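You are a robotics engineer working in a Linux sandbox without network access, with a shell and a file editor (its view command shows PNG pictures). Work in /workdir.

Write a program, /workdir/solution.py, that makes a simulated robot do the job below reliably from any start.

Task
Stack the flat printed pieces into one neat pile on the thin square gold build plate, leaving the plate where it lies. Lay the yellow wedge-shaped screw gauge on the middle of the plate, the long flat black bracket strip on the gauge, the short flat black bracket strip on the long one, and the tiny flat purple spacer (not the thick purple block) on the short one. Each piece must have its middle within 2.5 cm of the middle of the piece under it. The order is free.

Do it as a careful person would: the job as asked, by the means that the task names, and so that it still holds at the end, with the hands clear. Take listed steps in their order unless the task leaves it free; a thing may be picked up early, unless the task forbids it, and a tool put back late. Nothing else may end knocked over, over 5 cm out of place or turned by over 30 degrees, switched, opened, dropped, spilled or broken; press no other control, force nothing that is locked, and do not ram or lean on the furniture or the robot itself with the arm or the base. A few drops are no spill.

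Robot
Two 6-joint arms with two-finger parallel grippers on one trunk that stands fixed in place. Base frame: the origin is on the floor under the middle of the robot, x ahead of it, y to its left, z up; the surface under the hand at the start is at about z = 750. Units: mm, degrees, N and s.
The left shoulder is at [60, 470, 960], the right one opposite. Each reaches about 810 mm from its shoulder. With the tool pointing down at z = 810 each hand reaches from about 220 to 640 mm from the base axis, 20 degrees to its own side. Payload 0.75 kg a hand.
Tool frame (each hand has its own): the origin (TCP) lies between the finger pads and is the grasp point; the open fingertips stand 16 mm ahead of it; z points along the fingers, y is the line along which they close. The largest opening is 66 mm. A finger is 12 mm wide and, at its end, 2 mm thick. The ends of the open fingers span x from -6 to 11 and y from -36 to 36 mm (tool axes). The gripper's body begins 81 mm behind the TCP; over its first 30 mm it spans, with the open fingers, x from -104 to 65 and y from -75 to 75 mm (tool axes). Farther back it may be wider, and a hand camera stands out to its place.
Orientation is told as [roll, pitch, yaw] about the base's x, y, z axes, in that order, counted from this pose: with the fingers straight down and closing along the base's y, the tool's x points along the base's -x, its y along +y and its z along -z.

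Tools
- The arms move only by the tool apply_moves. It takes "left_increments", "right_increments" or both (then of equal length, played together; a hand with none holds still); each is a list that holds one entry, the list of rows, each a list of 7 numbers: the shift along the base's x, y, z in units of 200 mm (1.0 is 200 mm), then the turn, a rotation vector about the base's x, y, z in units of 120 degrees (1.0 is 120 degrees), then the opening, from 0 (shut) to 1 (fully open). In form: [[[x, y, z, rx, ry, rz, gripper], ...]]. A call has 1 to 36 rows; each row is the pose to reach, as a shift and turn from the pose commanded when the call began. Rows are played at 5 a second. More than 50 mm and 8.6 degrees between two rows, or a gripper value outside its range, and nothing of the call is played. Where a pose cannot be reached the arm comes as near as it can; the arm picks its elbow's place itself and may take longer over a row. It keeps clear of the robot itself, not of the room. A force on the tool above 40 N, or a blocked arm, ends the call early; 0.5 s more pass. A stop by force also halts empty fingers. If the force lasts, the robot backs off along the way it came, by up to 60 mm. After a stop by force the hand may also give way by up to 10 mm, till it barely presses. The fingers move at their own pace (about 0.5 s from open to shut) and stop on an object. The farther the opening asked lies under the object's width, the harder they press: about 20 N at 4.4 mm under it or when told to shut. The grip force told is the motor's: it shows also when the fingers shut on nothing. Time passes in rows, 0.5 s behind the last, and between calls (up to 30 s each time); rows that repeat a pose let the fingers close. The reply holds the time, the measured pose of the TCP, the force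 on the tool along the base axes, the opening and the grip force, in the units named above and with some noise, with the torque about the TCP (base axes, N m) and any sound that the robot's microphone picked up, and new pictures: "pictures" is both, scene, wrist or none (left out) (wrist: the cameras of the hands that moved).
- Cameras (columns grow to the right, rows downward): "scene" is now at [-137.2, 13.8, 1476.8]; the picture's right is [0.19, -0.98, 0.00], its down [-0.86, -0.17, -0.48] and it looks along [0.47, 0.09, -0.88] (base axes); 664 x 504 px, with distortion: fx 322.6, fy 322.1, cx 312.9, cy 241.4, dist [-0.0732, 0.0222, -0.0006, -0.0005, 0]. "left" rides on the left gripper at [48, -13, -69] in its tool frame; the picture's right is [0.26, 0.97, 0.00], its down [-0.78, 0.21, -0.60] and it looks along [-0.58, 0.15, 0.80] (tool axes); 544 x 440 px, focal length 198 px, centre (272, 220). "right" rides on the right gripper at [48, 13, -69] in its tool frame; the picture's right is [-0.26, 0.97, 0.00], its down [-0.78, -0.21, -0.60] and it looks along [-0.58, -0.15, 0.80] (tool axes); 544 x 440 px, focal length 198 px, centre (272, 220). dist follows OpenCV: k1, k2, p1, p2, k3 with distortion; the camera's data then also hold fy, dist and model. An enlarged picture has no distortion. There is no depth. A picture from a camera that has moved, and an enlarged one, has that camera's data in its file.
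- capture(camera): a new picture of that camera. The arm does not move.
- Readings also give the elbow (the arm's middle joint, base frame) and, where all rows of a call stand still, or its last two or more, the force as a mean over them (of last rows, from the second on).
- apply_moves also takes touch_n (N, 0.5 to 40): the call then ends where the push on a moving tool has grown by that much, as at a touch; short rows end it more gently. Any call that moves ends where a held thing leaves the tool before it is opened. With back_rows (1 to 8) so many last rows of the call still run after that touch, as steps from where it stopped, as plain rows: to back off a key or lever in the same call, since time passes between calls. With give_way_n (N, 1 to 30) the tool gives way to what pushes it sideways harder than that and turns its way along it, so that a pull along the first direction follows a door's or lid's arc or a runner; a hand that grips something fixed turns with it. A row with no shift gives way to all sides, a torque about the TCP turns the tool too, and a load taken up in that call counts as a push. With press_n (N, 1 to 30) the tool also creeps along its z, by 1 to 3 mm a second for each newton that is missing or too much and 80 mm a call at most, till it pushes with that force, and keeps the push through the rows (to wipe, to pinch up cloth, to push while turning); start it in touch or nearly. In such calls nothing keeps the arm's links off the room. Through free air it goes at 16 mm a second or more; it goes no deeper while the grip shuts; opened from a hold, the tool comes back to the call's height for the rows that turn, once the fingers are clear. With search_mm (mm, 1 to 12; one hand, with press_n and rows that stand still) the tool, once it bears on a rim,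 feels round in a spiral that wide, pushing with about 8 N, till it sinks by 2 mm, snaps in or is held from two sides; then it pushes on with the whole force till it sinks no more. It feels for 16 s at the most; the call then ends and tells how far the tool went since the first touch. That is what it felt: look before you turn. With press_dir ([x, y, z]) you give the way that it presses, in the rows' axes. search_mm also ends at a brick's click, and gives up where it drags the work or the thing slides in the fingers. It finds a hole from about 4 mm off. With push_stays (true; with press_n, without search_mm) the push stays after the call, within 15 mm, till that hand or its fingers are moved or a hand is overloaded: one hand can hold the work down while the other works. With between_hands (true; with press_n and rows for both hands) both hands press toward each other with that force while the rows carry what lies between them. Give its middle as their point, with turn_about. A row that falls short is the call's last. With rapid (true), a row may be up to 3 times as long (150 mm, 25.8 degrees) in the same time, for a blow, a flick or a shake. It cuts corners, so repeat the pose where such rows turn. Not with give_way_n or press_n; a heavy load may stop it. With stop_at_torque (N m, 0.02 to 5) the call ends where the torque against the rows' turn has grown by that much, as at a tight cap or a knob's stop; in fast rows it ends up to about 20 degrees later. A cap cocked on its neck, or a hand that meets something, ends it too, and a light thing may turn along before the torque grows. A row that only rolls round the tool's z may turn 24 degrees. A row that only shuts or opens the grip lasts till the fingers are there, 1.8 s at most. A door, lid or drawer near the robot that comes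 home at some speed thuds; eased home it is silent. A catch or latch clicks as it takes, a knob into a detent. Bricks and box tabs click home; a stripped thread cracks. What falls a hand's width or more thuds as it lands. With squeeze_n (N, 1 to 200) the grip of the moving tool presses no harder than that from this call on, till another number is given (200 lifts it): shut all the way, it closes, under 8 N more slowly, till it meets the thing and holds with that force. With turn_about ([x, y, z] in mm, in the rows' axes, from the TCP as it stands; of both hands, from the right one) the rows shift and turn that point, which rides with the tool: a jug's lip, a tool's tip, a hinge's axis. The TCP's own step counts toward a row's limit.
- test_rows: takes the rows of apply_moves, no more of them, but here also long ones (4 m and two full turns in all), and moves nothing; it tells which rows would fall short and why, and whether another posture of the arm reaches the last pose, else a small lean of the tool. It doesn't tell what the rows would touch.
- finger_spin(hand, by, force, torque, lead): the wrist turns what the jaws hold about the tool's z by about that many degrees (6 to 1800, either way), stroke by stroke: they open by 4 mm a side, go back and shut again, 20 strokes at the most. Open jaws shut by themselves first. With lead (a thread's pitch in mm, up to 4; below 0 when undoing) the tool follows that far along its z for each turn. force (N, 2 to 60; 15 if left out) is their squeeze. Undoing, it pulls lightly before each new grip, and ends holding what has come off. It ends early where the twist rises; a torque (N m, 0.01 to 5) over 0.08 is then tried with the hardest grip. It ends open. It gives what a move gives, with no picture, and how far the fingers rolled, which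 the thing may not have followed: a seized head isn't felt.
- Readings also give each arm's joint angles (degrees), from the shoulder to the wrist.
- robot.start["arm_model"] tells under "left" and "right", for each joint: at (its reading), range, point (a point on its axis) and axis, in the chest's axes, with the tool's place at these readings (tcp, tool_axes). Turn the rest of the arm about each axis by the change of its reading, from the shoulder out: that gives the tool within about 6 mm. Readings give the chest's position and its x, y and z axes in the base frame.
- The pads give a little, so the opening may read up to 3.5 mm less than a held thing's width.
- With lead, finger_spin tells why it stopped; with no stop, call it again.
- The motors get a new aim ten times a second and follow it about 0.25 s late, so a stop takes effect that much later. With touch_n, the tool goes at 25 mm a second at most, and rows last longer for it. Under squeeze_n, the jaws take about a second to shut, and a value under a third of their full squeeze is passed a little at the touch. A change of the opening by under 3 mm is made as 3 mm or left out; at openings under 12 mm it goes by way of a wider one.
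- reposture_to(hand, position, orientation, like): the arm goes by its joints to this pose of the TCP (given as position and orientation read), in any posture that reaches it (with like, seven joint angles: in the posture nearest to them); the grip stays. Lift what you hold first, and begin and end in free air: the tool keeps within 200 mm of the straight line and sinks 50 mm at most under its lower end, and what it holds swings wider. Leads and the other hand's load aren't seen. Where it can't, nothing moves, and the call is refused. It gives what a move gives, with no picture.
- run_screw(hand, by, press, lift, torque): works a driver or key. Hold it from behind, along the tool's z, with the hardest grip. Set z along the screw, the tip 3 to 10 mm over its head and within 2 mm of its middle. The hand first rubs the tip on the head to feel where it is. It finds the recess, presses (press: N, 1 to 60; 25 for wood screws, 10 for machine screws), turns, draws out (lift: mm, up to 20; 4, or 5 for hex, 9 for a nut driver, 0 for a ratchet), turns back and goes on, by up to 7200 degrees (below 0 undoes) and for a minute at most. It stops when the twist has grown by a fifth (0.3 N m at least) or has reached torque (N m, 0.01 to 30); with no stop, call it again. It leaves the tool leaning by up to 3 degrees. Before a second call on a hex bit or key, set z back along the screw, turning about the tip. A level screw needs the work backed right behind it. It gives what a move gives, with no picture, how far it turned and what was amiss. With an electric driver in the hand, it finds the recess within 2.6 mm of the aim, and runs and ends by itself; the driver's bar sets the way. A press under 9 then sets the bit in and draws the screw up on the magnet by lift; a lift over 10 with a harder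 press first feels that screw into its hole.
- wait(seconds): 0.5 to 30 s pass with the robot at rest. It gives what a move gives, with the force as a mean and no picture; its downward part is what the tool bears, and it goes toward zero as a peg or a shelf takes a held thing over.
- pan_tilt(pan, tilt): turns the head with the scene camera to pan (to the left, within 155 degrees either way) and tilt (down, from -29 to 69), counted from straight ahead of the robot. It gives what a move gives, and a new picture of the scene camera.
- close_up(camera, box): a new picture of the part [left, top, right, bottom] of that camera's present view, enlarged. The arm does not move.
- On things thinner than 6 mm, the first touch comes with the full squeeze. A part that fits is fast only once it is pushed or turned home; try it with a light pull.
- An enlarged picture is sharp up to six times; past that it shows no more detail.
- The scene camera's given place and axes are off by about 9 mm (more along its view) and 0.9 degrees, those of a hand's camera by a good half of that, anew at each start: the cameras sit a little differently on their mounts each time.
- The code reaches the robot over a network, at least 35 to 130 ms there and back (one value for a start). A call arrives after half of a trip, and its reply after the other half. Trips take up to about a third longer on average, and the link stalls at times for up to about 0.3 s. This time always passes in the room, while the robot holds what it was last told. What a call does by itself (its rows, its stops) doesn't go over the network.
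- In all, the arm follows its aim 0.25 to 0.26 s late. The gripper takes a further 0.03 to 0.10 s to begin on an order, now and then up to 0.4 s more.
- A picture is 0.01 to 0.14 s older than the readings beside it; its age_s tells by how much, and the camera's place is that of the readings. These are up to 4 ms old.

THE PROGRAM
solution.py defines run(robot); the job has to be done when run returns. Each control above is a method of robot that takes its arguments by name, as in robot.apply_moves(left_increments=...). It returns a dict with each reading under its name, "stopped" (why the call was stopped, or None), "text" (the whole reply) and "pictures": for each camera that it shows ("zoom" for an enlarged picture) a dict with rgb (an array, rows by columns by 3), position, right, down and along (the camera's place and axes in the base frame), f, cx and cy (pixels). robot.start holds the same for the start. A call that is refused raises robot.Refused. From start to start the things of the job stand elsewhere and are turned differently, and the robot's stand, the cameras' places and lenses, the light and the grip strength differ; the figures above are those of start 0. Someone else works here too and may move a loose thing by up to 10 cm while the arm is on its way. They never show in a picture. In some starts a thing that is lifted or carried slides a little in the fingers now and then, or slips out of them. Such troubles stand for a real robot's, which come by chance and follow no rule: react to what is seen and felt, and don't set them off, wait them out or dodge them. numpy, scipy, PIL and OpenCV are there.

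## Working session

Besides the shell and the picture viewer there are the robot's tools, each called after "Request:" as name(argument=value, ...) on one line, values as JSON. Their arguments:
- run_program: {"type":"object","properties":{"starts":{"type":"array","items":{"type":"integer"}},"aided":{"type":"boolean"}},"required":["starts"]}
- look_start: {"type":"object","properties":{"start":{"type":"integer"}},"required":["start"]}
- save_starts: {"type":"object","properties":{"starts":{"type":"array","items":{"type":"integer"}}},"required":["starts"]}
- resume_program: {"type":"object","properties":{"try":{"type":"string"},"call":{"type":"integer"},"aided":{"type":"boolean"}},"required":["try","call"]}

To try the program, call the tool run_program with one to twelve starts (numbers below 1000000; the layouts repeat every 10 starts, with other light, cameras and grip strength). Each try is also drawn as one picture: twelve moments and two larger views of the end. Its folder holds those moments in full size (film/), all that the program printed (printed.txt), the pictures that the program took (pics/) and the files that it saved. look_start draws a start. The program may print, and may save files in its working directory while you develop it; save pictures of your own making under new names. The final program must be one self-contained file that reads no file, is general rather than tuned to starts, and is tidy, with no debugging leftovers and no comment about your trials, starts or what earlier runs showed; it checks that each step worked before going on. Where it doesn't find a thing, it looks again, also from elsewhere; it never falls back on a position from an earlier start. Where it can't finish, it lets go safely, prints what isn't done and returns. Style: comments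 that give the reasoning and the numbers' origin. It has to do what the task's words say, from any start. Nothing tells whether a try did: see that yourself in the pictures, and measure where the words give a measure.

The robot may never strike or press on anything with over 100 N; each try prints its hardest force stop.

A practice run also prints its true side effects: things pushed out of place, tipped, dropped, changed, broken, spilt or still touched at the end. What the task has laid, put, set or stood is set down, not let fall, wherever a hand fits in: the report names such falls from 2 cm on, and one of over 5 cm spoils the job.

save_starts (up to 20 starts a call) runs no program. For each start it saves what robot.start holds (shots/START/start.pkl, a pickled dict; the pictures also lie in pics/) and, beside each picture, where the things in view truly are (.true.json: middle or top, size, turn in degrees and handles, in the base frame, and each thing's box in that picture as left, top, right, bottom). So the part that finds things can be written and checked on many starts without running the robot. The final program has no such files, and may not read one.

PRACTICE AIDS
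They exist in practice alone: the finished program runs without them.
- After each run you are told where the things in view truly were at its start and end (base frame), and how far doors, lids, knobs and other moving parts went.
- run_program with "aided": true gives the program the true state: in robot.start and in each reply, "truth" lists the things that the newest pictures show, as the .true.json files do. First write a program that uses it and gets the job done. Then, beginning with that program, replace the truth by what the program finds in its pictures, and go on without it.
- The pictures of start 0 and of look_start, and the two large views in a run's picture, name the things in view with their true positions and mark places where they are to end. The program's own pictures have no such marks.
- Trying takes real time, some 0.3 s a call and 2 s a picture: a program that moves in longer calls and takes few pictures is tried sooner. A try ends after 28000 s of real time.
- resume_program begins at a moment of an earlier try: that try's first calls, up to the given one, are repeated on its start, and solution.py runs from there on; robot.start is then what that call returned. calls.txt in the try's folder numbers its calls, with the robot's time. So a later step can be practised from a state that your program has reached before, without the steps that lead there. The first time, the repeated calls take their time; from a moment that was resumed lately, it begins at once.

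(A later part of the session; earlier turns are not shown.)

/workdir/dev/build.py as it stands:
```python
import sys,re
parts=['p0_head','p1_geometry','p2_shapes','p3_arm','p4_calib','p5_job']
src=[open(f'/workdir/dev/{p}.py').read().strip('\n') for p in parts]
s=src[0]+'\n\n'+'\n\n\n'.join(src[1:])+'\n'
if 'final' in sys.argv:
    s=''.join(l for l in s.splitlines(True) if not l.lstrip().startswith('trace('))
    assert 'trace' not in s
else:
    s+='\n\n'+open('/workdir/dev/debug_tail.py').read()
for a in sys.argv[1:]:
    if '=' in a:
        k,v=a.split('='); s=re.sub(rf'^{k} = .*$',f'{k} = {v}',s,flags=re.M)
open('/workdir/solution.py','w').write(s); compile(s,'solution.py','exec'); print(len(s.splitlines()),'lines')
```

```bash
cd /workdir/dev; wc -l p*.py debug_tail.py build.py; cat p0_head.py p1_geometry.py p2_shapes.py
```

```text
   12 p0_head.py
  208 p1_geometry.py
  300 p2_shapes.py
  305 p3_arm.py
   96 p4_calib.py
  413 p5_job.py
   72 pnp.py
   65 debug_tail.py
   13 build.py
 1484 total
"""Stack the screw gauge, the two flat brackets and the spacer on the build plate.

The pieces are only 2 to 7 mm thick, so each is pinched by its edges with the
fingertips resting on what it lies on, and is set down by touch in the same way.

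1. Both hands look at the plate, which tells where they truly are.
2. The scene camera finds the pieces, and shows how much of the pile stands.
3. The next piece is looked at from close by, picked up and carried low.  The
   hand looks at it and at the pile, lays it on along the pile, and looks again.
4. After any mishap the hands let go safely and the job goes on from step 2.
   It ends when step 2, with the hands away, finds the pile complete.
"""
import itertools
from collections import namedtuple

import cv2
import numpy as np
from scipy import fft, ndimage
from scipy.spatial.transform import Rotation

# ---------------------------------------------------------------------------
# Geometry.  Lengths are in mm and angles in degrees throughout.
# ---------------------------------------------------------------------------

BENCH_Z = 750.0                      # from the task; refined by sight and touch
UP = np.array([0.0, 0.0, 1.0])
FINGERS_DOWN = np.diag([-1.0, 1.0, -1.0])    # tool axes at orientation 0, 0, 0

Spot = namedtuple("Spot", "x y yaw")         # where a flat thing lies


def turn(vector):
    """Rotation matrix of a rotation vector."""
    return Rotation.from_rotvec(vector, degrees=True).as_matrix()


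def turn_between(start, end):
    """Rotation vector, in base axes, that takes one set of axes to another."""
    return Rotation.from_matrix(end @ start.T).as_rotvec(degrees=True)


def wrap(angle, period=360.0):
    return (angle + period / 2) % period - period / 2


def heading(yaw):
    return np.array([np.cos(np.radians(yaw)), np.sin(np.radians(yaw))])


def bearing(vector):
    return float(np.degrees(np.arctan2(vector[1], vector[0])))


def middle(spot):
    return np.array([spot.x, spot.y])


def to_bench(spot, points):
    """Points given in a thing's own axes, in the base's x and y."""
    own_axes = np.array([heading(spot.yaw), heading(spot.yaw + 90)])
    return np.asarray(points, float) @ own_axes + middle(spot)


def to_own(spot, points):
    own_axes = np.array([heading(spot.yaw), heading(spot.yaw + 90)])
    return (np.asarray(points, float) - middle(spot)) @ own_axes.T


def at_height(points, z):
    points = np.asarray(points, float)
    return np.concatenate([points, np.full(points.shape[:-1] + (1,), z)], axis=-1)


def rectangle(length, width):
    return np.array([[-1, -1], [1, -1], [1, 1], [-1, 1]]) * [length / 2, width / 2]


def along_lines(lines, spacing, inset=0.0):
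    """Evenly spaced points on straight lines, and each line's direction."""
    points, directions = [], []
    for start, end in lines:
        start, end = np.array(start, float), np.array(end, float)
        length = np.linalg.norm(end - start)
        count = max(2, int((length - 2 * inset) / spacing) + 1)
        for distance in np.linspace(inset, length - inset, count):
            points.append(start + (end - start) * distance / length)
            directions.append((end - start) / length)
    return np.array(points), np.array(directions)


def sides(outline):
    return list(zip(outline, np.roll(outline, -1, axis=0)))


def gap_to(outline, point):
    """Distance of a point from an outline, negative inside it."""
    return -cv2.pointPolygonTest(outline.astype(np.float32), tuple(map(float, point)), True)


class Picture:
    """A picture with the best known pose of its camera."""

    def __init__(self, data, place=None, axes=None):
        self.data = data
        self.rgb = data["rgb"]
        self.place = np.array(data["position"], float) if place is None else place
        told = np.array([data["right"], data["down"], data["along"]], float).T
        self.axes = told if axes is None else axes
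        self.hidden = np.zeros(self.rgb.shape[:2], np.uint8)

    def project(self, points):
        """Pixels of base-frame points; far outside for points behind the camera."""
        data = self.data
        local = (np.asarray(points, float) - self.place) @ self.axes
        depth = np.maximum(local[..., 2], 1e-3)
        x, y = np.clip(local[..., 0] / depth, -20, 20), np.clip(local[..., 1] / depth, -20, 20)
        if data.get("dist") is not None:
            k1, k2, p1, p2, k3 = data["dist"]
            r2 = np.minimum(x * x + y * y, 3.0)      # the lens model holds only in view
            radial = 1 + k1 * r2 + k2 * r2 ** 2 + k3 * r2 ** 3
            x, y = (x * radial + 2 * p1 * x * y + p2 * (r2 + 2 * x * x),
                    y * radial + 2 * p2 * x * y + p1 * (r2 + 2 * y * y))
        return np.stack([data["f"] * x + data["cx"],
                         data.get("fy", data["f"]) * y + data["cy"]], axis=-1)

    def shows(self, pixels, margin=2):
        """Which pixels lie inside the picture and are not behind the fingers."""
        height, width = self.hidden.shape
        u, v = pixels[..., 0], pixels[..., 1]
        inside = (u >= margin) & (u < width - margin) & (v >= margin) & (v < height - margin)
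        rows, columns = np.clip(v, 0, height - 1).astype(int), np.clip(u, 0, width - 1).astype(int)
        return inside & (self.hidden[rows, columns] == 0)

    def hide(self, points):
        """Mark what lies behind the convex body with these corners."""
        corners = np.round(self.project(points)).astype(np.int32)
        cv2.fillConvexPoly(self.hidden, cv2.convexHull(corners), 1)

    def box_around(self, points):
        """The close_up box that takes in these points, in the picture's proportions."""
        height, width = self.hidden.shape
        pixels = np.clip(self.project(points), 0, [width, height])
        low, high = pixels.min(axis=0), pixels.max(axis=0)
        # Enlarging more than six times shows no more detail.
        share = np.clip(max((high - low) / [width, height]), 1 / 6, 1)
        size = share * np.array([width, height])
        corner = np.clip((low + high - size) / 2, 0, [width, height] - size)
        return [int(value) for value in (*corner, *(corner + size))]


def goldness(rgb):
    """High on yellow and gold, near zero on anything grey, be it dark or glaring."""
    rgb = rgb.astype(np.float32)
    return (rgb[..., 0] + rgb[..., 1]) / 2 - rgb[..., 2]


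# A set of model edges in one picture: `where` maps the unknowns to the pixels
# of the edge points and of points a little ahead on each edge; `image` falls
# across every edge from its left to its right, as seen in the picture's plane;
# `reach` scales the search width with the picture's enlargement.
Edges = namedtuple("Edges", "picture image where reach")


def edge_normals(pixels, ahead):
    tangent = ahead - pixels
    tangent /= np.linalg.norm(tangent, axis=-1, keepdims=True) + 1e-9
    return np.stack([-tangent[..., 1], tangent[..., 0]], axis=-1)


def nearest_edges(edges, unknowns, width):
    """Look across each model edge for the steepest fall in the image.

    Returns the normals, the pixels found, whether each point is in view and
    whether an edge was found there.
    """
    pixels, ahead = edges.where(unknowns)
    normals = edge_normals(pixels, ahead)
    steps = np.arange(-width, width + 0.1, 0.5) * edges.reach
    probes = pixels[:, None] + steps[:, None] * normals[:, None]
    profile = ndimage.map_coordinates(edges.image, [probes[..., 1], probes[..., 0]],
                                      order=1, mode="nearest")
    fall = -np.gradient(profile, axis=1) * edges.picture.shows(probes)
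    peak = fall.argmax(axis=1)
    # The centre of the fall's upper half gives the edge to a fraction of a pixel.
    near = np.abs(np.arange(len(steps)) - peak[:, None]) <= 4
    mass = np.maximum(fall - fall.max(axis=1, keepdims=True) / 2, 0) * near
    offset = (mass * steps).sum(axis=1) / (mass.sum(axis=1) + 1e-9)
    in_view = edges.picture.shows(pixels, margin=4)
    # Grain and the plate's speckle fall by less than 3 grey levels a step.
    found = in_view & (fall.max(axis=1) > 3) & (peak > 0) & (peak < len(steps) - 1)
    return normals, pixels + offset[:, None] * normals, in_view, found


def fit_edges(edge_sets, start, expected, spread, widths=(16, 12, 8, 6, 4, 3, 3, 3)):
    """Move the unknowns till the model edges lie on the pictures' edges.

    Gauss-Newton with a narrowing search, outliers weighted down, and a prior
    `expected` +- `spread`.  Returns the unknowns and, for each edge set, how
    many points were in view and how many of them fit within a pixel.
    """
    unknowns = np.array(start, float)
    for width in widths:
        normal_matrix = np.diag(1 / spread ** 2)
        right_side = (expected - unknowns) / spread ** 2
        tally = []
        for edges in edge_sets:
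            normals, targets, in_view, found = nearest_edges(edges, unknowns, width)

            def misses(values):
                return ((targets - edges.where(values)[0]) * normals).sum(axis=1) / edges.reach

            miss = misses(unknowns)
            slopes = np.array([(miss - misses(unknowns + step)) / 0.01
                               for step in 0.01 * np.eye(len(unknowns))]).T
            weight = found / (1 + (miss / (width / 3)) ** 2) ** 2
            normal_matrix += slopes.T @ (slopes * weight[:, None])
            right_side += slopes.T @ (weight * miss)
            tally.append((in_view.sum(), (found & (np.abs(miss) < 1)).sum()))
        unknowns += np.linalg.solve(normal_matrix, right_side)
    return unknowns, np.array(tally)
# ---------------------------------------------------------------------------
# The things of the job and how they are told in a picture.  Their measures
# are taken from enlarged pictures redrawn from above; each has its own x along
# its length and its origin at its middle.
# ---------------------------------------------------------------------------

Sighting = namedtuple("Sighting", "spot quality")


class Plan:
    """Pictures redrawn from straight above, on the level plane at height z."""

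    def __init__(self, pictures, centre, half_size, z, step):
        self.step = step
        self.origin = np.asarray(centre, float) - half_size
        counts = (2 * np.broadcast_to(half_size, 2) / step).astype(int)
        grid = np.stack(np.meshgrid(np.arange(counts[0]), np.arange(counts[1])), axis=-1)
        points = at_height(self.origin + grid * step, z)
        self.layers = []
        self.seen = np.zeros(grid.shape[:2], bool)
        best_margin = np.full(grid.shape[:2], -np.inf)
        self.source = np.zeros(grid.shape[:2], int)
        for index, picture in enumerate(pictures):
            pixels = picture.project(points).astype(np.float32)
            shown = picture.shows(pixels)
            if not shown.any():
                continue
            # Smooth first where the picture is finer than the plan, against grain.
            fineness = np.median(np.linalg.norm(np.gradient(pixels, axis=0), axis=-1)[shown])
            smooth = cv2.GaussianBlur(picture.rgb.astype(np.float32), (0, 0), max(0.3, 0.4 * fineness))
            self.layers.append((index, cv2.remap(smooth, pixels, None, cv2.INTER_LINEAR,
                                                 borderMode=cv2.BORDER_REPLICATE), shown))
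            size = np.array(picture.hidden.shape[::-1])
            margin = np.where(shown, np.minimum(pixels, size - pixels).min(axis=-1), -np.inf)
            self.source[margin > best_margin] = index
            best_margin = np.maximum(margin, best_margin)
            self.seen |= shown

    def field(self, measure):
        """A measure of the colours, zero where nothing is seen.

        Each picture is measured by itself, as each has its own exposure.
        """
        merged = np.zeros(self.seen.shape, np.complex64)
        for index, rgb, shown in self.layers:
            own = shown & (self.source == index)
            merged[own] = measure(rgb, shown, self.step)[own]
        return merged

    def sample(self, field, points):
        cells = (points - self.origin) / self.step
        return ndimage.map_coordinates(field, [cells[..., 1], cells[..., 0]], order=1)


def gold_or_not(rgb, shown, step):
    """+1 on yellow or gold, -1 elsewhere.

    The share of goldness in the brightness is about 0.5 on the plate and the
    gauge's bars, in shadow too, and under 0.15 on the bench.
    """
    share = goldness(rgb) / (rgb[..., :2].mean(axis=-1) + 25)
    warm = rgb[..., 0] > 0.8 * rgb[..., 1]           # not green
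    return np.clip((share * warm - 0.25) / 0.08, -1, 1)


def purple(rgb, shown, step):
    """1 on purple: blue far above green, and red not below green as it is in blue."""
    red, green, blue = np.moveaxis(rgb, -1, 0)
    return (blue - green > 0.22 * blue + 8) & (red > 0.95 * green) & (blue > red)


def colourful(rgb, shown, step):
    """1 where the colours differ by more than a colour cast explains."""
    return np.ptp(rgb, axis=-1) > 0.3 * rgb.max(axis=-1) + 10


def edge_directions(rgb, shown, step):
    """Edges as complex numbers: size 0 to 1, angle twice that of the edge.

    A black strip may be lighter or darker than the bench beside it, but its
    edges are sharp where the bench's mottling is soft.  Doubling the angle
    makes both signs of contrast count alike; taking off the broad slope
    leaves out mottling, glare and shadows.
    """
    grey = np.sqrt(rgb.mean(axis=-1) + 10)
    detail = cv2.GaussianBlur(grey, (0, 0), 0.8) - cv2.GaussianBlur(grey, (0, 0), 2.5 / step)
    slope = np.gradient(detail, axis=1) + 1j * np.gradient(detail, axis=0)
    grain = 1.5 * np.percentile(np.abs(slope[shown]), 30) + 1e-3
    # Pooling over half a millimetre joins the upper and lower edge of a side face.
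    pooled, strength = (ndimage.gaussian_filter(part, 0.45 / step) for part in (slope ** 2, np.abs(slope) ** 2))
    return -pooled / (strength + grain ** 2)


class Thing:
    """A flat thing that is found by laying a pattern of marks over a plan.

    Each mark is a point and the value that the thing's `measure` has there.
    Marks come in groups of equal weight, so that a thing's ends and holes
    count as much as its long sides.
    """

    symmetry = 360.0      # the turn after which it looks the same
    spin = 0              # how fast a mark's value turns with the thing
    grip_yaw = 0.0        # the fingers' plane, from its own x
    step = 0.7            # the plan's fineness for a wide search
    sure = 0.35           # the quality from which a sighting is believed
    least_in_view = 0.25  # the share of a group's marks that must be seen for it to count

    def __init__(self, name, outline, thickness, groups):
        self.name, self.outline, self.thickness = name, np.array(outline, float), thickness
        self.radius = np.linalg.norm(self.outline, axis=1).max()
        self.points = np.concatenate([points for points, _ in groups])
        self.values = np.concatenate([values for _, values in groups])
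        self.weights = np.concatenate([np.full(len(points), 1 / len(points) / len(groups))
                                       for points, _ in groups])
        self.groups = np.repeat(np.arange(len(groups)), [len(points) for points, _ in groups])

    def agreement(self, plan, field, spot):
        """How well each mark agrees with the plan, from -1 to 1."""
        values = self.values * np.exp(1j * self.spin * np.radians(spot[2]))
        return (plan.sample(field, to_bench(Spot(*spot), self.points)) * values.conj()).real

    def candidates(self, plan, field, yaws, allowed, count=4):
        """The best few spots over the whole plan, by correlation."""
        pad = int(self.radius / plan.step) + 2
        shape = [fft.next_fast_len(size + pad) for size in field.shape]
        spectrum = fft.fft2(field, shape)
        best = np.full(field.shape, -np.inf, np.float32)
        best_yaw = np.zeros(field.shape)
        for yaw in yaws:
            pattern = np.zeros(shape, np.complex64)
            cells = np.round(to_bench(Spot(0, 0, yaw), self.points) / plan.step).astype(int)
            np.add.at(pattern, (cells[:, 1], cells[:, 0]),
                      self.weights * self.values * np.exp(1j * self.spin * np.radians(yaw)))
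            score = fft.ifft2(spectrum * fft.fft2(pattern).conj()).real
            score = score[:field.shape[0], :field.shape[1]]
            best_yaw[score > best] = yaw
            best = np.maximum(best, score)
        best[~allowed] = -np.inf
        for _ in range(count):
            row, column = np.unravel_index(best.argmax(), best.shape)
            if np.isfinite(best[row, column]):
                yield Spot(*(plan.origin + plan.step * np.array([column, row])), best_yaw[row, column])
            cv2.circle(best, (int(column), int(row)), int(5 / plan.step) + 1, -np.inf, -1)

    def polish(self, plan, field, spot):
        """Climb to the best agreement nearby, in ever smaller strides."""
        spot = np.array(spot)
        moves = np.array(list(itertools.product((0, -1, 1), repeat=3)))
        moves = moves * plan.step * [1, 1, np.degrees(1 / self.radius)]
        for stride in (1, 1, 0.5, 0.5, 0.25):
            tries = spot + stride * moves
            spot = max(tries, key=lambda pose: self.weights @ self.agreement(plan, field, pose))
        return Spot(*spot)

    def judge(self, plan, field, spot):
        """Quality of a spot: halfway between its mean group and its worst group in view."""
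        in_view = plan.sample(plan.seen.astype(np.float32), to_bench(spot, self.points))
        shares = np.bincount(self.groups, in_view) / np.bincount(self.groups)
        counted = shares > self.least_in_view
        if counted.sum() < min(4, len(shares)):
            return 0.0
        sums = np.bincount(self.groups, self.agreement(plan, field, spot))
        means = sums[counted] / np.bincount(self.groups, in_view)[counted]
        return (means.mean() + means.min()) / 2

    def find(self, pictures, centre, reach, base_z, yaw=None, yaw_reach=180.0, covers=()):
        """The best Sighting with its middle within `reach` of `centre`, or None.

        `base_z` is the height of what the thing lies on.  `covers` are the
        outlines of things that lie over it or could be mistaken for it.
        """
        step = self.step if np.max(reach) > 60 else self.step / 2
        plan = Plan(pictures, centre, np.add(reach, self.radius), base_z + self.thickness, step)
        for outline in covers:
            cells = np.round((outline - plan.origin) / step).astype(np.int32)
            plan.seen &= cv2.fillPoly(np.zeros(plan.seen.shape, np.uint8), [cells], 1) == 0
        field = plan.field(self.measure) * plan.seen
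        border = int(self.radius / step)
        allowed = np.zeros(field.shape, bool)
        allowed[border:-border, border:-border] = True
        # Between two yaws tried, the farthest mark moves by three cells.
        yaw_step = np.degrees(3 * step / self.radius)
        yaw_reach = min(yaw_reach, self.symmetry / 2)
        yaws = (yaw or 0.0) + np.arange(-yaw_reach, yaw_reach + yaw_step / 2, yaw_step)
        spots = [self.polish(plan, field, spot) for spot in self.candidates(plan, field, yaws, allowed)]
        sightings = [Sighting(spot, self.judge(plan, field, spot)) for spot in spots]
        best = max(sightings, key=lambda sighting: sighting.quality, default=None)
        return best if best and best.quality >= self.sure else None


def cells_within(outline, spacing):
    low, high = outline.min(axis=0), outline.max(axis=0)
    grid = itertools.product(*(np.arange(a + spacing / 2, b, spacing) for a, b in zip(low, high)))
    return np.array([point for point in grid if gap_to(outline, point) < -0.4])


class Plate(Thing):
    """192 x 182 mm with a tab of 8 mm at one end: gold inside, anything else around."""

    measure = staticmethod(gold_or_not)
    step = 3.0
    least_in_view = 0.1   # a hand just over it sees little of the rim

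    def __init__(self):
        outline = np.array([(-96, -91), (96, -91), (96, -34), (104, -22.5),
                            (104, 22.5), (96, 34), (96, 91), (-96, 91)], float)
        # Only a band along the rim is looked at, so a pile on it does no harm.
        points, directions = along_lines(sides(outline), 6, inset=2)
        inward = directions[:, ::-1] * [-1, 1]
        inside = np.concatenate([points + depth * inward for depth in (2, 6, 12, 24)])
        outside = np.concatenate([points - depth * inward for depth in (2, 6, 12)])
        super().__init__("gold build plate", outline, 1.0,
                         [(inside, np.ones(len(inside))), (outside, -np.ones(len(outside)))])
        # The corners are rounded by 3 mm, so the straight edges end short of them.
        self.rim, self.rim_directions = along_lines(sides(outline), 4, inset=4)


class Gauge(Thing):
    """A black-topped wedge with fifteen yellow bars, each as long as its number."""

    measure = staticmethod(gold_or_not)
    grip_yaw = 9.0        # half the wedge's angle, so both fingers bear alike
    grip_width = 29.5
    LENGTHS = (4, 6, 8, 10, 12, 14, 15, 16, 18, 20, 22, 25, 30, 35, 40)

    def __init__(self):
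        # The middle is halfway along and halfway across the wedge at that place.
        outline = np.array([(-45.5, 0), (45.5, 0), (45.5, 52.2), (38.9, 52.2), (26.4, 39.7),
                            (23.3, 37.2), (17.3, 34.8), (-45.5, 14.3)]) - (0, 14.6)
        points = cells_within(outline, 0.9)
        bar = np.clip(np.round((points[:, 0] + 40.8) / 5.83), 0, 14).astype(int)
        aside = np.abs(points[:, 0] + 40.8 - 5.83 * bar)
        beyond = points[:, 1] + 14.6 - np.array(self.LENGTHS)[bar]
        bars, ribs = (aside < 1.4) & (beyond < -0.5), (aside > 2.0) & (beyond < 0)
        super().__init__("screw gauge", outline, 3.0,
                         [(points[part], np.full(part.sum(), value))
                          for part, value in ((bars, 1), (ribs, -1), (bars, 1), (beyond > 0.5, -1))])


class Bracket(Thing):
    """A black strip, 2 mm thick, with holes of 3.4 mm along it."""

    measure = staticmethod(edge_directions)
    symmetry = 180.0
    spin = 2

    def __init__(self, name, length, width, holes):
        outline = rectangle(length, width)
        lines = [along_lines([side], 1.0, inset=1.5) for side in sides(outline)]
        around = np.array([heading(angle) for angle in range(0, 360, 30)])
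        for half in np.array_split(holes, 2):
            lines.append((np.concatenate([1.7 * around + (x, 0) for x in half]),
                          np.tile(around[:, ::-1] * [-1, 1], (len(half), 1))))
        super().__init__(name, outline, 2.0,
                         [(points, (directions @ [1, 1j]) ** 2) for points, directions in lines])
        self.grip_width = width

    def judge(self, plan, field, spot):
        """Two edges a strip's width apart are a bracket only with grey between them."""
        spine = to_bench(spot, np.linspace(self.outline[0], self.outline[1], 20) * (0.9, 0))
        coloured = plan.sample(plan.field(colourful).real * plan.seen, spine).mean() > 0.3
        return 0.0 if coloured else super().judge(plan, field, spot)


class Spacer:
    """Two purple blocks in a row, 24 x 10 mm in all.

    Its size tells it from the thick purple block and from purple filament.
    """

    name = "purple spacer"
    outline = rectangle(24, 10)
    thickness, radius, symmetry, grip_yaw, grip_width = 7.0, 13.0, 180.0, 0.0, 10.0

    def find(self, pictures, centre, reach, base_z, yaw=None, yaw_reach=180.0, covers=()):
        """As Thing.find.  At half its height, its blur by perspective is even."""
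        step = 0.5 if np.max(reach) > 60 else 0.25
        plan = Plan(pictures, centre, np.add(reach, self.radius), base_z + self.thickness / 2, step)
        mask = ndimage.binary_opening(plan.field(purple).real > 0.5, iterations=round(1 / step))
        # Widening by 4 mm joins the two blocks across the dark bridge between them.
        labels, count = ndimage.label(ndimage.distance_transform_edt(~mask) * step < 4)
        sightings = []
        for label in range(1, count + 1):
            points = np.argwhere(mask & (labels == label))[:, ::-1] * step + plan.origin
            (x, y), (length, width), angle = cv2.minAreaRect(points.astype(np.float32))
            if width > length:
                length, width, angle = width, length, angle + 90
            if 21.5 < length < 33 and 6 < width < 18 and 80 < len(points) * step ** 2 < 420:
                angle = angle if yaw is None else yaw + wrap(angle - yaw, 180)
                sightings.append(Sighting(Spot(x, y, angle), 1 - abs(length - 26) / 26))
        return max(sightings, key=lambda sighting: sighting.quality, default=None)


PLATE = Plate()
GAUGE = Gauge()
LONG = Bracket("long flat bracket", 110, 16, (-49, -16.3, 16.3, 49))
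SHORT = Bracket("short flat bracket", 44, 13, (-16, 16))
SPACER = Spacer()
PILE = (PLATE, GAUGE, LONG, SHORT, SPACER)       # from the bottom up
```

```bash
cd /workdir/dev; cat p3_arm.py p4_calib.py
```

```text
# ---------------------------------------------------------------------------
# An arm.  Its poses are those of the point between the fingertips, as they
# truly are once the joints' offsets have been found.
# ---------------------------------------------------------------------------

TIPS = np.array([2.5, 0.0, 16.0])    # middle of the fingers' end edges, tool frame
TIP_HALF_WIDTH = 5.0                 # a finger's end edge is 10 mm long
FULL_OPENING = 66.0
WRIST_REACH = 585.0                  # of 606 mm stretched; the rest is for corrections
TURNING_JOINTS = [0, 1, 3, 4, 5, 6]  # the third of the seven readings is no joint

# Swings that take each joint well across its slack, the angle by which friction
# lets it trail its command (up to 1.6 degrees at the shoulder, 0.7 elsewhere).
TEST_SWING = np.array([1.5, 4.5, 3.0, 2.0, 2.0, 2.0])


class Trouble(Exception):
    """A step did not work out; the job takes a new look and goes on from there."""


def tool_axes(yaw, lean=0.0):
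    """Fingers closing on the level, across `yaw`, and pointing `lean` ahead of down."""
    return turn(yaw * UP) @ turn([0, -lean, 0]) @ FINGERS_DOWN


def finger_edges(opening):
    """Three edges of each finger that the hand camera sees against the bench.

    Tool frame, measured over the plate: the outer ridge, the end and the far
    rim of the pad, directed so that the finger lies to their right.
    """
    half = opening / 2
    lines = np.array([[(10.4, half + 7.9, 2), (7.6, half + 2.1, 15.5)],
                      [(6.5, half, 16), (-1.3, half, 16)],
                      [(-2.7, half + 0.1, 15), (-7.0, half + 1.3, 2)]])
    return along_lines([*lines[:, ::-1], *(lines * (1, -1, 1))], 1.2)


def finger_bodies(opening):
    """Corners of each finger and of its holder in the tool frame, about 1 mm oversize."""
    finger = [(8.5, -0.7, 17), (8.5, 3, 17), (-3.5, -0.7, 17), (-3.5, 3, 17),
              (22, 5, -50), (22, 32, -50), (-26, 5, -50), (-26, 32, -50)]
    holder = list(itertools.product((-22, 22), (12, 70), (-30, -60)))
    return [(np.array(body) + (0, opening / 2, 0)) * (1, side, 1)
            for body in (finger, holder) for side in (1, -1)]


class Arm:
    def __init__(self, robot, side):
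        self.robot, self.side = robot, side
        self.outward = 1 if side == "left" else -1
        model = robot.start["arm_model"][side]
        chest = np.array(robot.start["chest position"])
        self.model_angles, self.limits, self.pivots, self.hinges = (
            np.array(model[key], float)[TURNING_JOINTS] for key in ("at", "range", "point", "axis"))
        self.pivots += chest
        self.hinges /= np.linalg.norm(self.hinges, axis=1, keepdims=True)
        self.model_tcp = chest + model["tcp"]
        self.model_axes = Rotation.from_matrix(np.array(model["tool_axes"]).T).as_matrix()
        self.shoulder = self.pivots[1]
        self.wrist_to_tcp = np.linalg.norm(self.model_tcp - self.pivots[4])
        self.offsets = np.zeros(6)       # true minus read joint angles
        self.mount = np.zeros(6)         # the camera's shift and turn from its told pose
        self.take_reply(robot.start)
        self.command = self.read_pose()
        self.free_command = self.command
        self.slack = np.zeros(6)
        self.lead = np.zeros(6)          # where each joint's command stands within its slack
        self.grip = FULL_OPENING
        self.parked = False
        self.camera = Shot(self, robot.start["pictures"][side])      # for aiming close-ups

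    # -- kinematics

    def forward(self, angles):
        """TCP, tool axes and the 6 x 6 rates of both by the joints."""
        rotation, shift = np.eye(3), np.zeros(3)
        pivots, hinges = [], []
        turns = turn(self.hinges * (angles - self.model_angles)[:, None])
        for pivot, hinge, joint_turn in zip(self.pivots, self.hinges, turns):
            pivots.append(rotation @ pivot + shift)
            hinges.append(rotation @ hinge)
            shift = shift + rotation @ (pivot - joint_turn @ pivot)
            rotation = rotation @ joint_turn
        tcp = rotation @ self.model_tcp + shift
        rates = np.vstack([np.radians(np.cross(hinges, tcp - np.array(pivots))).T, np.array(hinges).T])
        return tcp, rotation @ self.model_axes, rates

    def inverse(self, tcp, axes, angles):
        """The joint angles for a pose, found from nearby ones."""
        for _ in range(40):
            at_tcp, at_axes, rates = self.forward(angles)
            miss = np.concatenate([tcp - at_tcp, turn_between(at_axes, axes)])
            if np.abs(miss).max() < 0.005:
                return angles
            step = np.linalg.solve(rates.T @ rates + 1e-4 * np.eye(6), rates.T @ miss)
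            angles = angles + step / max(1.0, np.abs(step).max() / 10)
        raise Trouble(f"the {self.side} arm cannot reach {np.round(tcp)}")

    def overreach(self, tips, axes):
        """By how much the wrist would be too far from the shoulder."""
        wrist = tips - axes @ (TIPS + self.wrist_to_tcp * UP)
        return np.linalg.norm(wrist - self.shoulder) - WRIST_REACH

    def within_reach(self, tips, axes):
        """These tips, drawn toward the shoulder as far as they must be."""
        inward = at_height(-heading(self.direction_to(tips)), 0)
        while self.overreach(tips, axes) > 0 and inward @ (self.shoulder - tips) > 100:
            tips = tips + 3 * inward
        return tips

    def direction_to(self, point):
        return bearing(np.asarray(point[:2]) - self.shoulder[:2])

    # -- readings

    def reading(self, name):
        return self.reply[f"{self.side}_{name}"]

    def read_pose(self):
        axes = Rotation.from_euler("xyz", self.reading("orientation"), degrees=True).as_matrix()
        return np.array(self.reading("position")), axes @ FINGERS_DOWN

    def take_reply(self, reply):
        """The pose is told more finely than the joints, so these are taken from it."""
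        self.reply = reply
        self.angles = self.inverse(*self.read_pose(),
                                   np.array(self.reading("joint angles"))[TURNING_JOINTS])

    def pose(self):
        """True place of the fingertips and true tool axes."""
        tcp, axes, _ = self.forward(self.angles + self.offsets)
        return tcp + axes @ TIPS, axes

    def spot(self):
        tips, axes = self.pose()
        return Spot(tips[0], tips[1], bearing(axes[:, 1]) - 90)

    # -- pictures

    def shoot(self, around=None):
        """A Shot of the hand camera, enlarged onto the points `around` if given."""
        if around is None:
            return Shot(self, self.robot.capture(camera=self.side)["pictures"][self.side])
        box = self.camera.placed(self.angles + self.offsets, self.mount).box_around(around)
        return Shot(self, self.robot.close_up(camera=self.side, box=box)["pictures"]["zoom"])

    def shoot_fingers(self):
        """A Shot enlarged onto the fingertips, with 30 mm to spare for the mount's error."""
        tips, axes = self.pose()
        return self.shoot([tips + axes @ (x, y, 0) for x, y in rectangle(50, 90)])

    # -- moving

    def play(self, commands):
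        """Send TCP poses as rows, in as many calls as they need."""
        self.parked = False
        for first in range(0, len(commands), 36):
            batch = commands[first:first + 36]
            tcp, axes = self.command
            rows = [[*((to_tcp - tcp) / 200), *(turn_between(axes, to_axes) / 120),
                     self.grip / FULL_OPENING] for to_tcp, to_axes in batch]
            self.take_reply(self.robot.apply_moves(**{f"{self.side}_increments": [rows]}))
            self.command = batch[-1]
            if self.reply["stopped"]:
                self.command = self.read_pose()
                raise Trouble(f"the {self.side} arm was stopped: {self.reply['stopped']}")

    def measure_slack(self):
        """Bring the joints to one command from either side, and see how far apart they stop."""
        home = self.inverse(*self.command, self.angles)
        stops = []
        for swing in (TEST_SWING, -TEST_SWING):
            shares = (0.33, 0.67, 1, 1, 0.67, 0.4, 0.2, 0.1, 0, 0)
            self.play([self.forward(home + share * swing)[:2] for share in shares])
            stops.append(self.angles)
        # A little less than was measured, so that leading a joint does not overshoot.
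        self.slack = 0.85 * np.maximum(stops[0] - stops[1], 0) / 2
        self.lead = self.slack.copy()
        trace('slack', self.side, np.round(self.slack, 2))

    def move(self, tips, axes=None, stride=25.0):
        """Take the fingertips along a straight line, `stride` mm a row.

        The line starts where the hand truly is, and each joint is led by as
        much as it trails, so a second call makes up what the first one missed.
        """
        start, start_axes = self.pose()
        swing = turn_between(start_axes, start_axes if axes is None else axes)
        count = int(max(np.linalg.norm(tips - start) / stride, np.linalg.norm(swing) / 5)) + 1
        angles = first_angles = self.angles
        lead = self.lead
        sag = self.inverse(*self.command, angles) - lead - angles
        commands = []
        for share in np.arange(1, count + 1) / count:
            row_axes = turn(share * swing) @ start_axes
            row_tcp = start + share * (tips - start) - row_axes @ TIPS
            change = self.inverse(row_tcp, row_axes, angles + self.offsets) - self.offsets - angles
            angles = angles + change
            # A joint that turns back is led across its slack within a few times
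            # its own travel: at once on a long move, warily on a small correction.
            lead = np.clip(lead + 2 * change, -self.slack, self.slack)
            commands.append(self.forward(angles + sag + lead)[:2])
        self.play(commands + commands[-1:])
        trace('   J', self.side[0], count, 'want', np.round(angles - first_angles, 2), 'got', np.round(self.angles - first_angles, 2), 'trail', np.round(self.angles - (angles + sag + lead), 2))
        # A joint that has just turned is at the end of its slack.
        turned = self.angles - first_angles
        self.lead = np.clip(lead + angles - self.angles, -self.slack, self.slack)
        self.lead = np.where((np.abs(turned) > 0.2) & (turned * change > 0), np.sign(turned) * self.slack, self.lead)

    def rise_to(self, z):
        tips, _ = self.pose()
        if tips[2] < z - 5:
            self.move(at_height(tips[:2], z))

        """Open or shut on the spot; four rows let the fingers get there."""
        self.grip = float(np.clip(opening, 0, FULL_OPENING))
        self.play([self.command] * 4)

    def touch_down(self, tips, axes):
        """Lower the fingertips onto what is expected at `tips`, and press lightly.

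        Each step makes up the last one's sideways miss, except close to the
        end, where that would drag what is touched.  The hand is in touch when
        it stops sinking and the force has grown over the friction's share, or,
        as a stretched arm gives by 1 mm for each newton, when it stays 4 mm behind.
        """
        for height in (14, 10, 7, 5.5, 4.5, 3.5):
            miss = self.pose()[0] - tips
            if miss[2] > height + 2.5 or miss[2] > 3 and np.linalg.norm(miss[:2]) > 1.2:
                self.move(tips + min(height, miss[2] - 0.5) * UP, axes, stride=5)
                trace('down', np.round(self.pose()[0] - tips, 1), self.reading('ft_force'))
        behind, friction = 0.0, max(self.reading("ft_force")[2], 4.0)
        self.free_command = self.command
        while self.pose()[0][2] > tips[2] - 10:
            z = self.pose()[0][2]
            self.play([(self.command[0] - 1.2 * UP, self.command[1])] * 2)
            sunk, force = z - self.pose()[0][2], self.reading("ft_force")[2]
            trace('touch', self.side, np.round(self.pose()[0] - tips, 1), round(sunk, 2), self.reading('ft_force'), np.round(turn_between(axes, self.pose()[1]), 1))
            if sunk > 0.4:
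                behind, friction, self.free_command = 0.0, min(force, friction + 0.5), self.command
                continue
            behind += 1.2 - sunk
            if behind > 4 or force > friction + 3:
                return
        raise Trouble(f"the {self.side} hand felt nothing under it")

    def lift_off(self):
        """After touch_down, come just clear, so that the fingers drag nothing.

        Friction keeps up the push till the shoulder has crossed its slack, so
        that joint alone is drawn back, in steps of 1 to 2 mm, till the hand rises.
        """
        z = self.pose()[0][2]
        angles = self.inverse(*self.free_command, self.angles)
        angles[1] -= 1.6 * self.slack[1]
        for _ in range(12):
            angles[1] -= 0.2
            self.play([self.forward(angles)[:2]])
            trace('liftoff', round(self.pose()[0][2] - z, 2))
            if self.pose()[0][2] > z + 0.4:
                break
        self.lead[1] = -self.slack[1]

    def park(self):
        """High up at the arm's own side, out of the scene camera's view of the bench."""
        if self.parked:
            return
        tcp = np.array([300.0, 400.0 * self.outward, BENCH_Z + 250])
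        self.rise_to(BENCH_Z + 90)
        self.move(tcp + FINGERS_DOWN @ TIPS, FINGERS_DOWN)
        # Rows count from the commanded pose, which no reading tells.  This sets it outright.
        self.take_reply(self.robot.reposture_to(hand=self.side, position=tcp.tolist(), orientation=[0, 0, 0],
                                                like=list(self.reading("joint angles"))))
        self.command, self.parked = (tcp, FINGERS_DOWN), True


class Shot:
    """A hand camera's picture, with the joint angles and the opening at that moment."""

    def __init__(self, arm, data):
        self.arm, self.data = arm, data
        self.angles, self.opening = arm.angles, arm.reading("gripper_width")
        told = Picture(data)
        tcp, axes, _ = arm.forward(self.angles)
        self.camera_place, self.camera_axes = (told.place - tcp) @ axes, axes.T @ told.axes

    def in_tool_frame(self, mount):
        return Picture(self.data, self.camera_place + mount[:3], turn(mount[3:]) @ self.camera_axes)

    def placed(self, angles, mount):
        """The picture in the base frame, for these true joint angles and this camera mount."""
        tcp, axes, _ = self.arm.forward(angles)
        local = self.in_tool_frame(mount)
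        return Picture(self.data, tcp + axes @ local.place, axes @ local.axes)

    def picture(self):
        """The picture as well placed as is known by now, with the fingers masked."""
        local = self.in_tool_frame(self.arm.mount)
        for body in finger_bodies(self.opening):
            local.hide(body)
        picture = self.placed(self.angles + self.arm.offsets, self.arm.mount)
        picture.hidden = local.hidden
        return picture
# ---------------------------------------------------------------------------
# Calibration.  The hands lie several degrees from where they are read, which
# is too much for pinching a strip 2 mm thick.  Fixed offsets of the joints
# account for nearly all of it; they and the cameras' true mounts are found
# from views of the plate, whose size is known, and of the fingers against it.
# ---------------------------------------------------------------------------

# How far each unknown is expected to be off (after the task's figures).
PLATE_SPREAD = [60, 60, 20, 2]                   # x, y, yaw, bench height
OFFSET_SPREAD = [0.7, 0.5, 0.5, 2.0, 1.5, 3.0]   # shoulder to wrist
MOUNT_SPREAD = [5, 4, 6, 0.4, 0.4, 0.4]          # shift, turn
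SCENE_SPREAD = [6, 6, 20, 0.8, 0.8, 0.8]         # in the camera's own axes


def gold_image(picture, blur):
    return cv2.GaussianBlur(goldness(picture.rgb), (0, 0), blur)


def scene_picture(data, mount):
    told = Picture(data)
    return Picture(data, told.place + told.axes @ mount[:3], told.axes @ turn(mount[3:]))


def finger_edge_set(shot, part):
    """The fingers' edges in a close-up; `part` of the unknowns is the camera's mount."""
    points, directions = finger_edges(shot.opening)

    def where(unknowns):
        picture = shot.in_tool_frame(unknowns[part])
        return picture.project(points), picture.project(points + directions)

    picture = Picture(shot.data)
    return Edges(picture, gold_image(picture, 1.5), where, 2.0)


def plate_edge_set(picture, placed, reach):
    """The plate's rim in a picture; `placed` gives its camera for the unknowns."""
    def where(unknowns):
        spot, z, camera = Spot(*unknowns[:3]), unknowns[3] + PLATE.thickness, placed(unknowns)
        return [camera.project(at_height(to_bench(spot, points), z))
                for points in (PLATE.rim, PLATE.rim + PLATE.rim_directions)]

    return Edges(picture, gold_image(picture, 0.8), where, reach)


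def find_mount(finger_shots):
    """The camera's mount from close-ups of the fingers over the plate.

    It may be off by more than a finger's width, so all shifts are tried first
    for the one with gold outside the fingers' edges and dark inside.
    """
    edge_sets = [finger_edge_set(shot, slice(0, 6)) for shot in finger_shots]
    shifts = np.array(list(itertools.product(np.arange(-16, 16.1, 1.0), repeat=3)))
    contrast = 0
    for shot, edges in zip(finger_shots, edge_sets):
        normals = edge_normals(*edges.where(np.zeros(6)))[::2]
        points = finger_edges(shot.opening)[0][::2]
        pixels = shot.in_tool_frame(np.zeros(6)).project(points - shifts[:, None])
        outer, inner = (ndimage.map_coordinates(edges.image, (pixels + aside * normals).T[::-1],
                                                order=0, mode="nearest") for aside in (-6, 6))
        contrast = contrast + np.clip(outer - inner, -40, 40).sum(axis=0)
    start = np.concatenate([shifts[contrast.argmax()], np.zeros(3)])
    mount, tally = fit_edges(edge_sets, start, np.zeros(6), np.array(MOUNT_SPREAD), (8, 6, 4, 3, 3))
    trace('mount', np.round(mount, 1), tally.T.tolist())
    if tally[:, 1].sum() < 0.6 * len(edge_sets) * len(finger_edges(0)[0]):
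        raise Trouble("the fingers were not made out against the plate")
    return mount


def calibrate(arms, plate_shots, finger_shots, scene_views, plate):
    """Fit everything at once.  Sets the arms' offsets and mounts, and returns
    the plate's spot, the bench's height and the scene camera's mount."""
    spread = np.concatenate([PLATE_SPREAD, SCENE_SPREAD] + [OFFSET_SPREAD + MOUNT_SPREAD] * len(arms))
    start = np.zeros(len(spread))
    edge_sets = [plate_edge_set(Picture(data), lambda values, data=data: scene_picture(data, values[4:10]), 2.5)
                 for data in scene_views]
    parts = {arm: (slice(10 + 12 * index, 16 + 12 * index), slice(16 + 12 * index, 22 + 12 * index))
             for index, arm in enumerate(arms)}
    for arm, (offsets, mount) in parts.items():
        start[mount] = arm.mount
        edge_sets += [finger_edge_set(shot, mount) for shot in finger_shots[arm]]
        edge_sets += [plate_edge_set(shot.picture(), lambda values, shot=shot, offsets=offsets, mount=mount:
                                     shot.placed(shot.angles + values[offsets], values[mount]), 1.0)
                      for shot in plate_shots[arm]]
    # The plate is so nearly square that the first guess may be a quarter turn out.
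    for quarter in (0, 90, -90, 180):
        expected = np.zeros(len(spread))
        expected[:4] = start[:4] = plate.x, plate.y, plate.yaw + quarter, BENCH_Z
        found, tally = fit_edges(edge_sets, start, expected, spread, (36, 28, 20, 14, 9, 6, 4, 3, 3, 3))
        trace('calib', quarter, np.round(found[:10], 1), tally.T.tolist())
        if tally[:, 1].sum() > 0.7 * tally[:, 0].sum():
            for arm, (offsets, mount) in parts.items():
                arm.offsets, arm.mount = found[offsets], found[mount]
                trace('  ', arm.side, np.round(arm.offsets, 2), np.round(arm.mount, 1))
            return Spot(*found[:3]), found[3], found[4:10]
    raise Trouble("the views of the plate do not agree")
```

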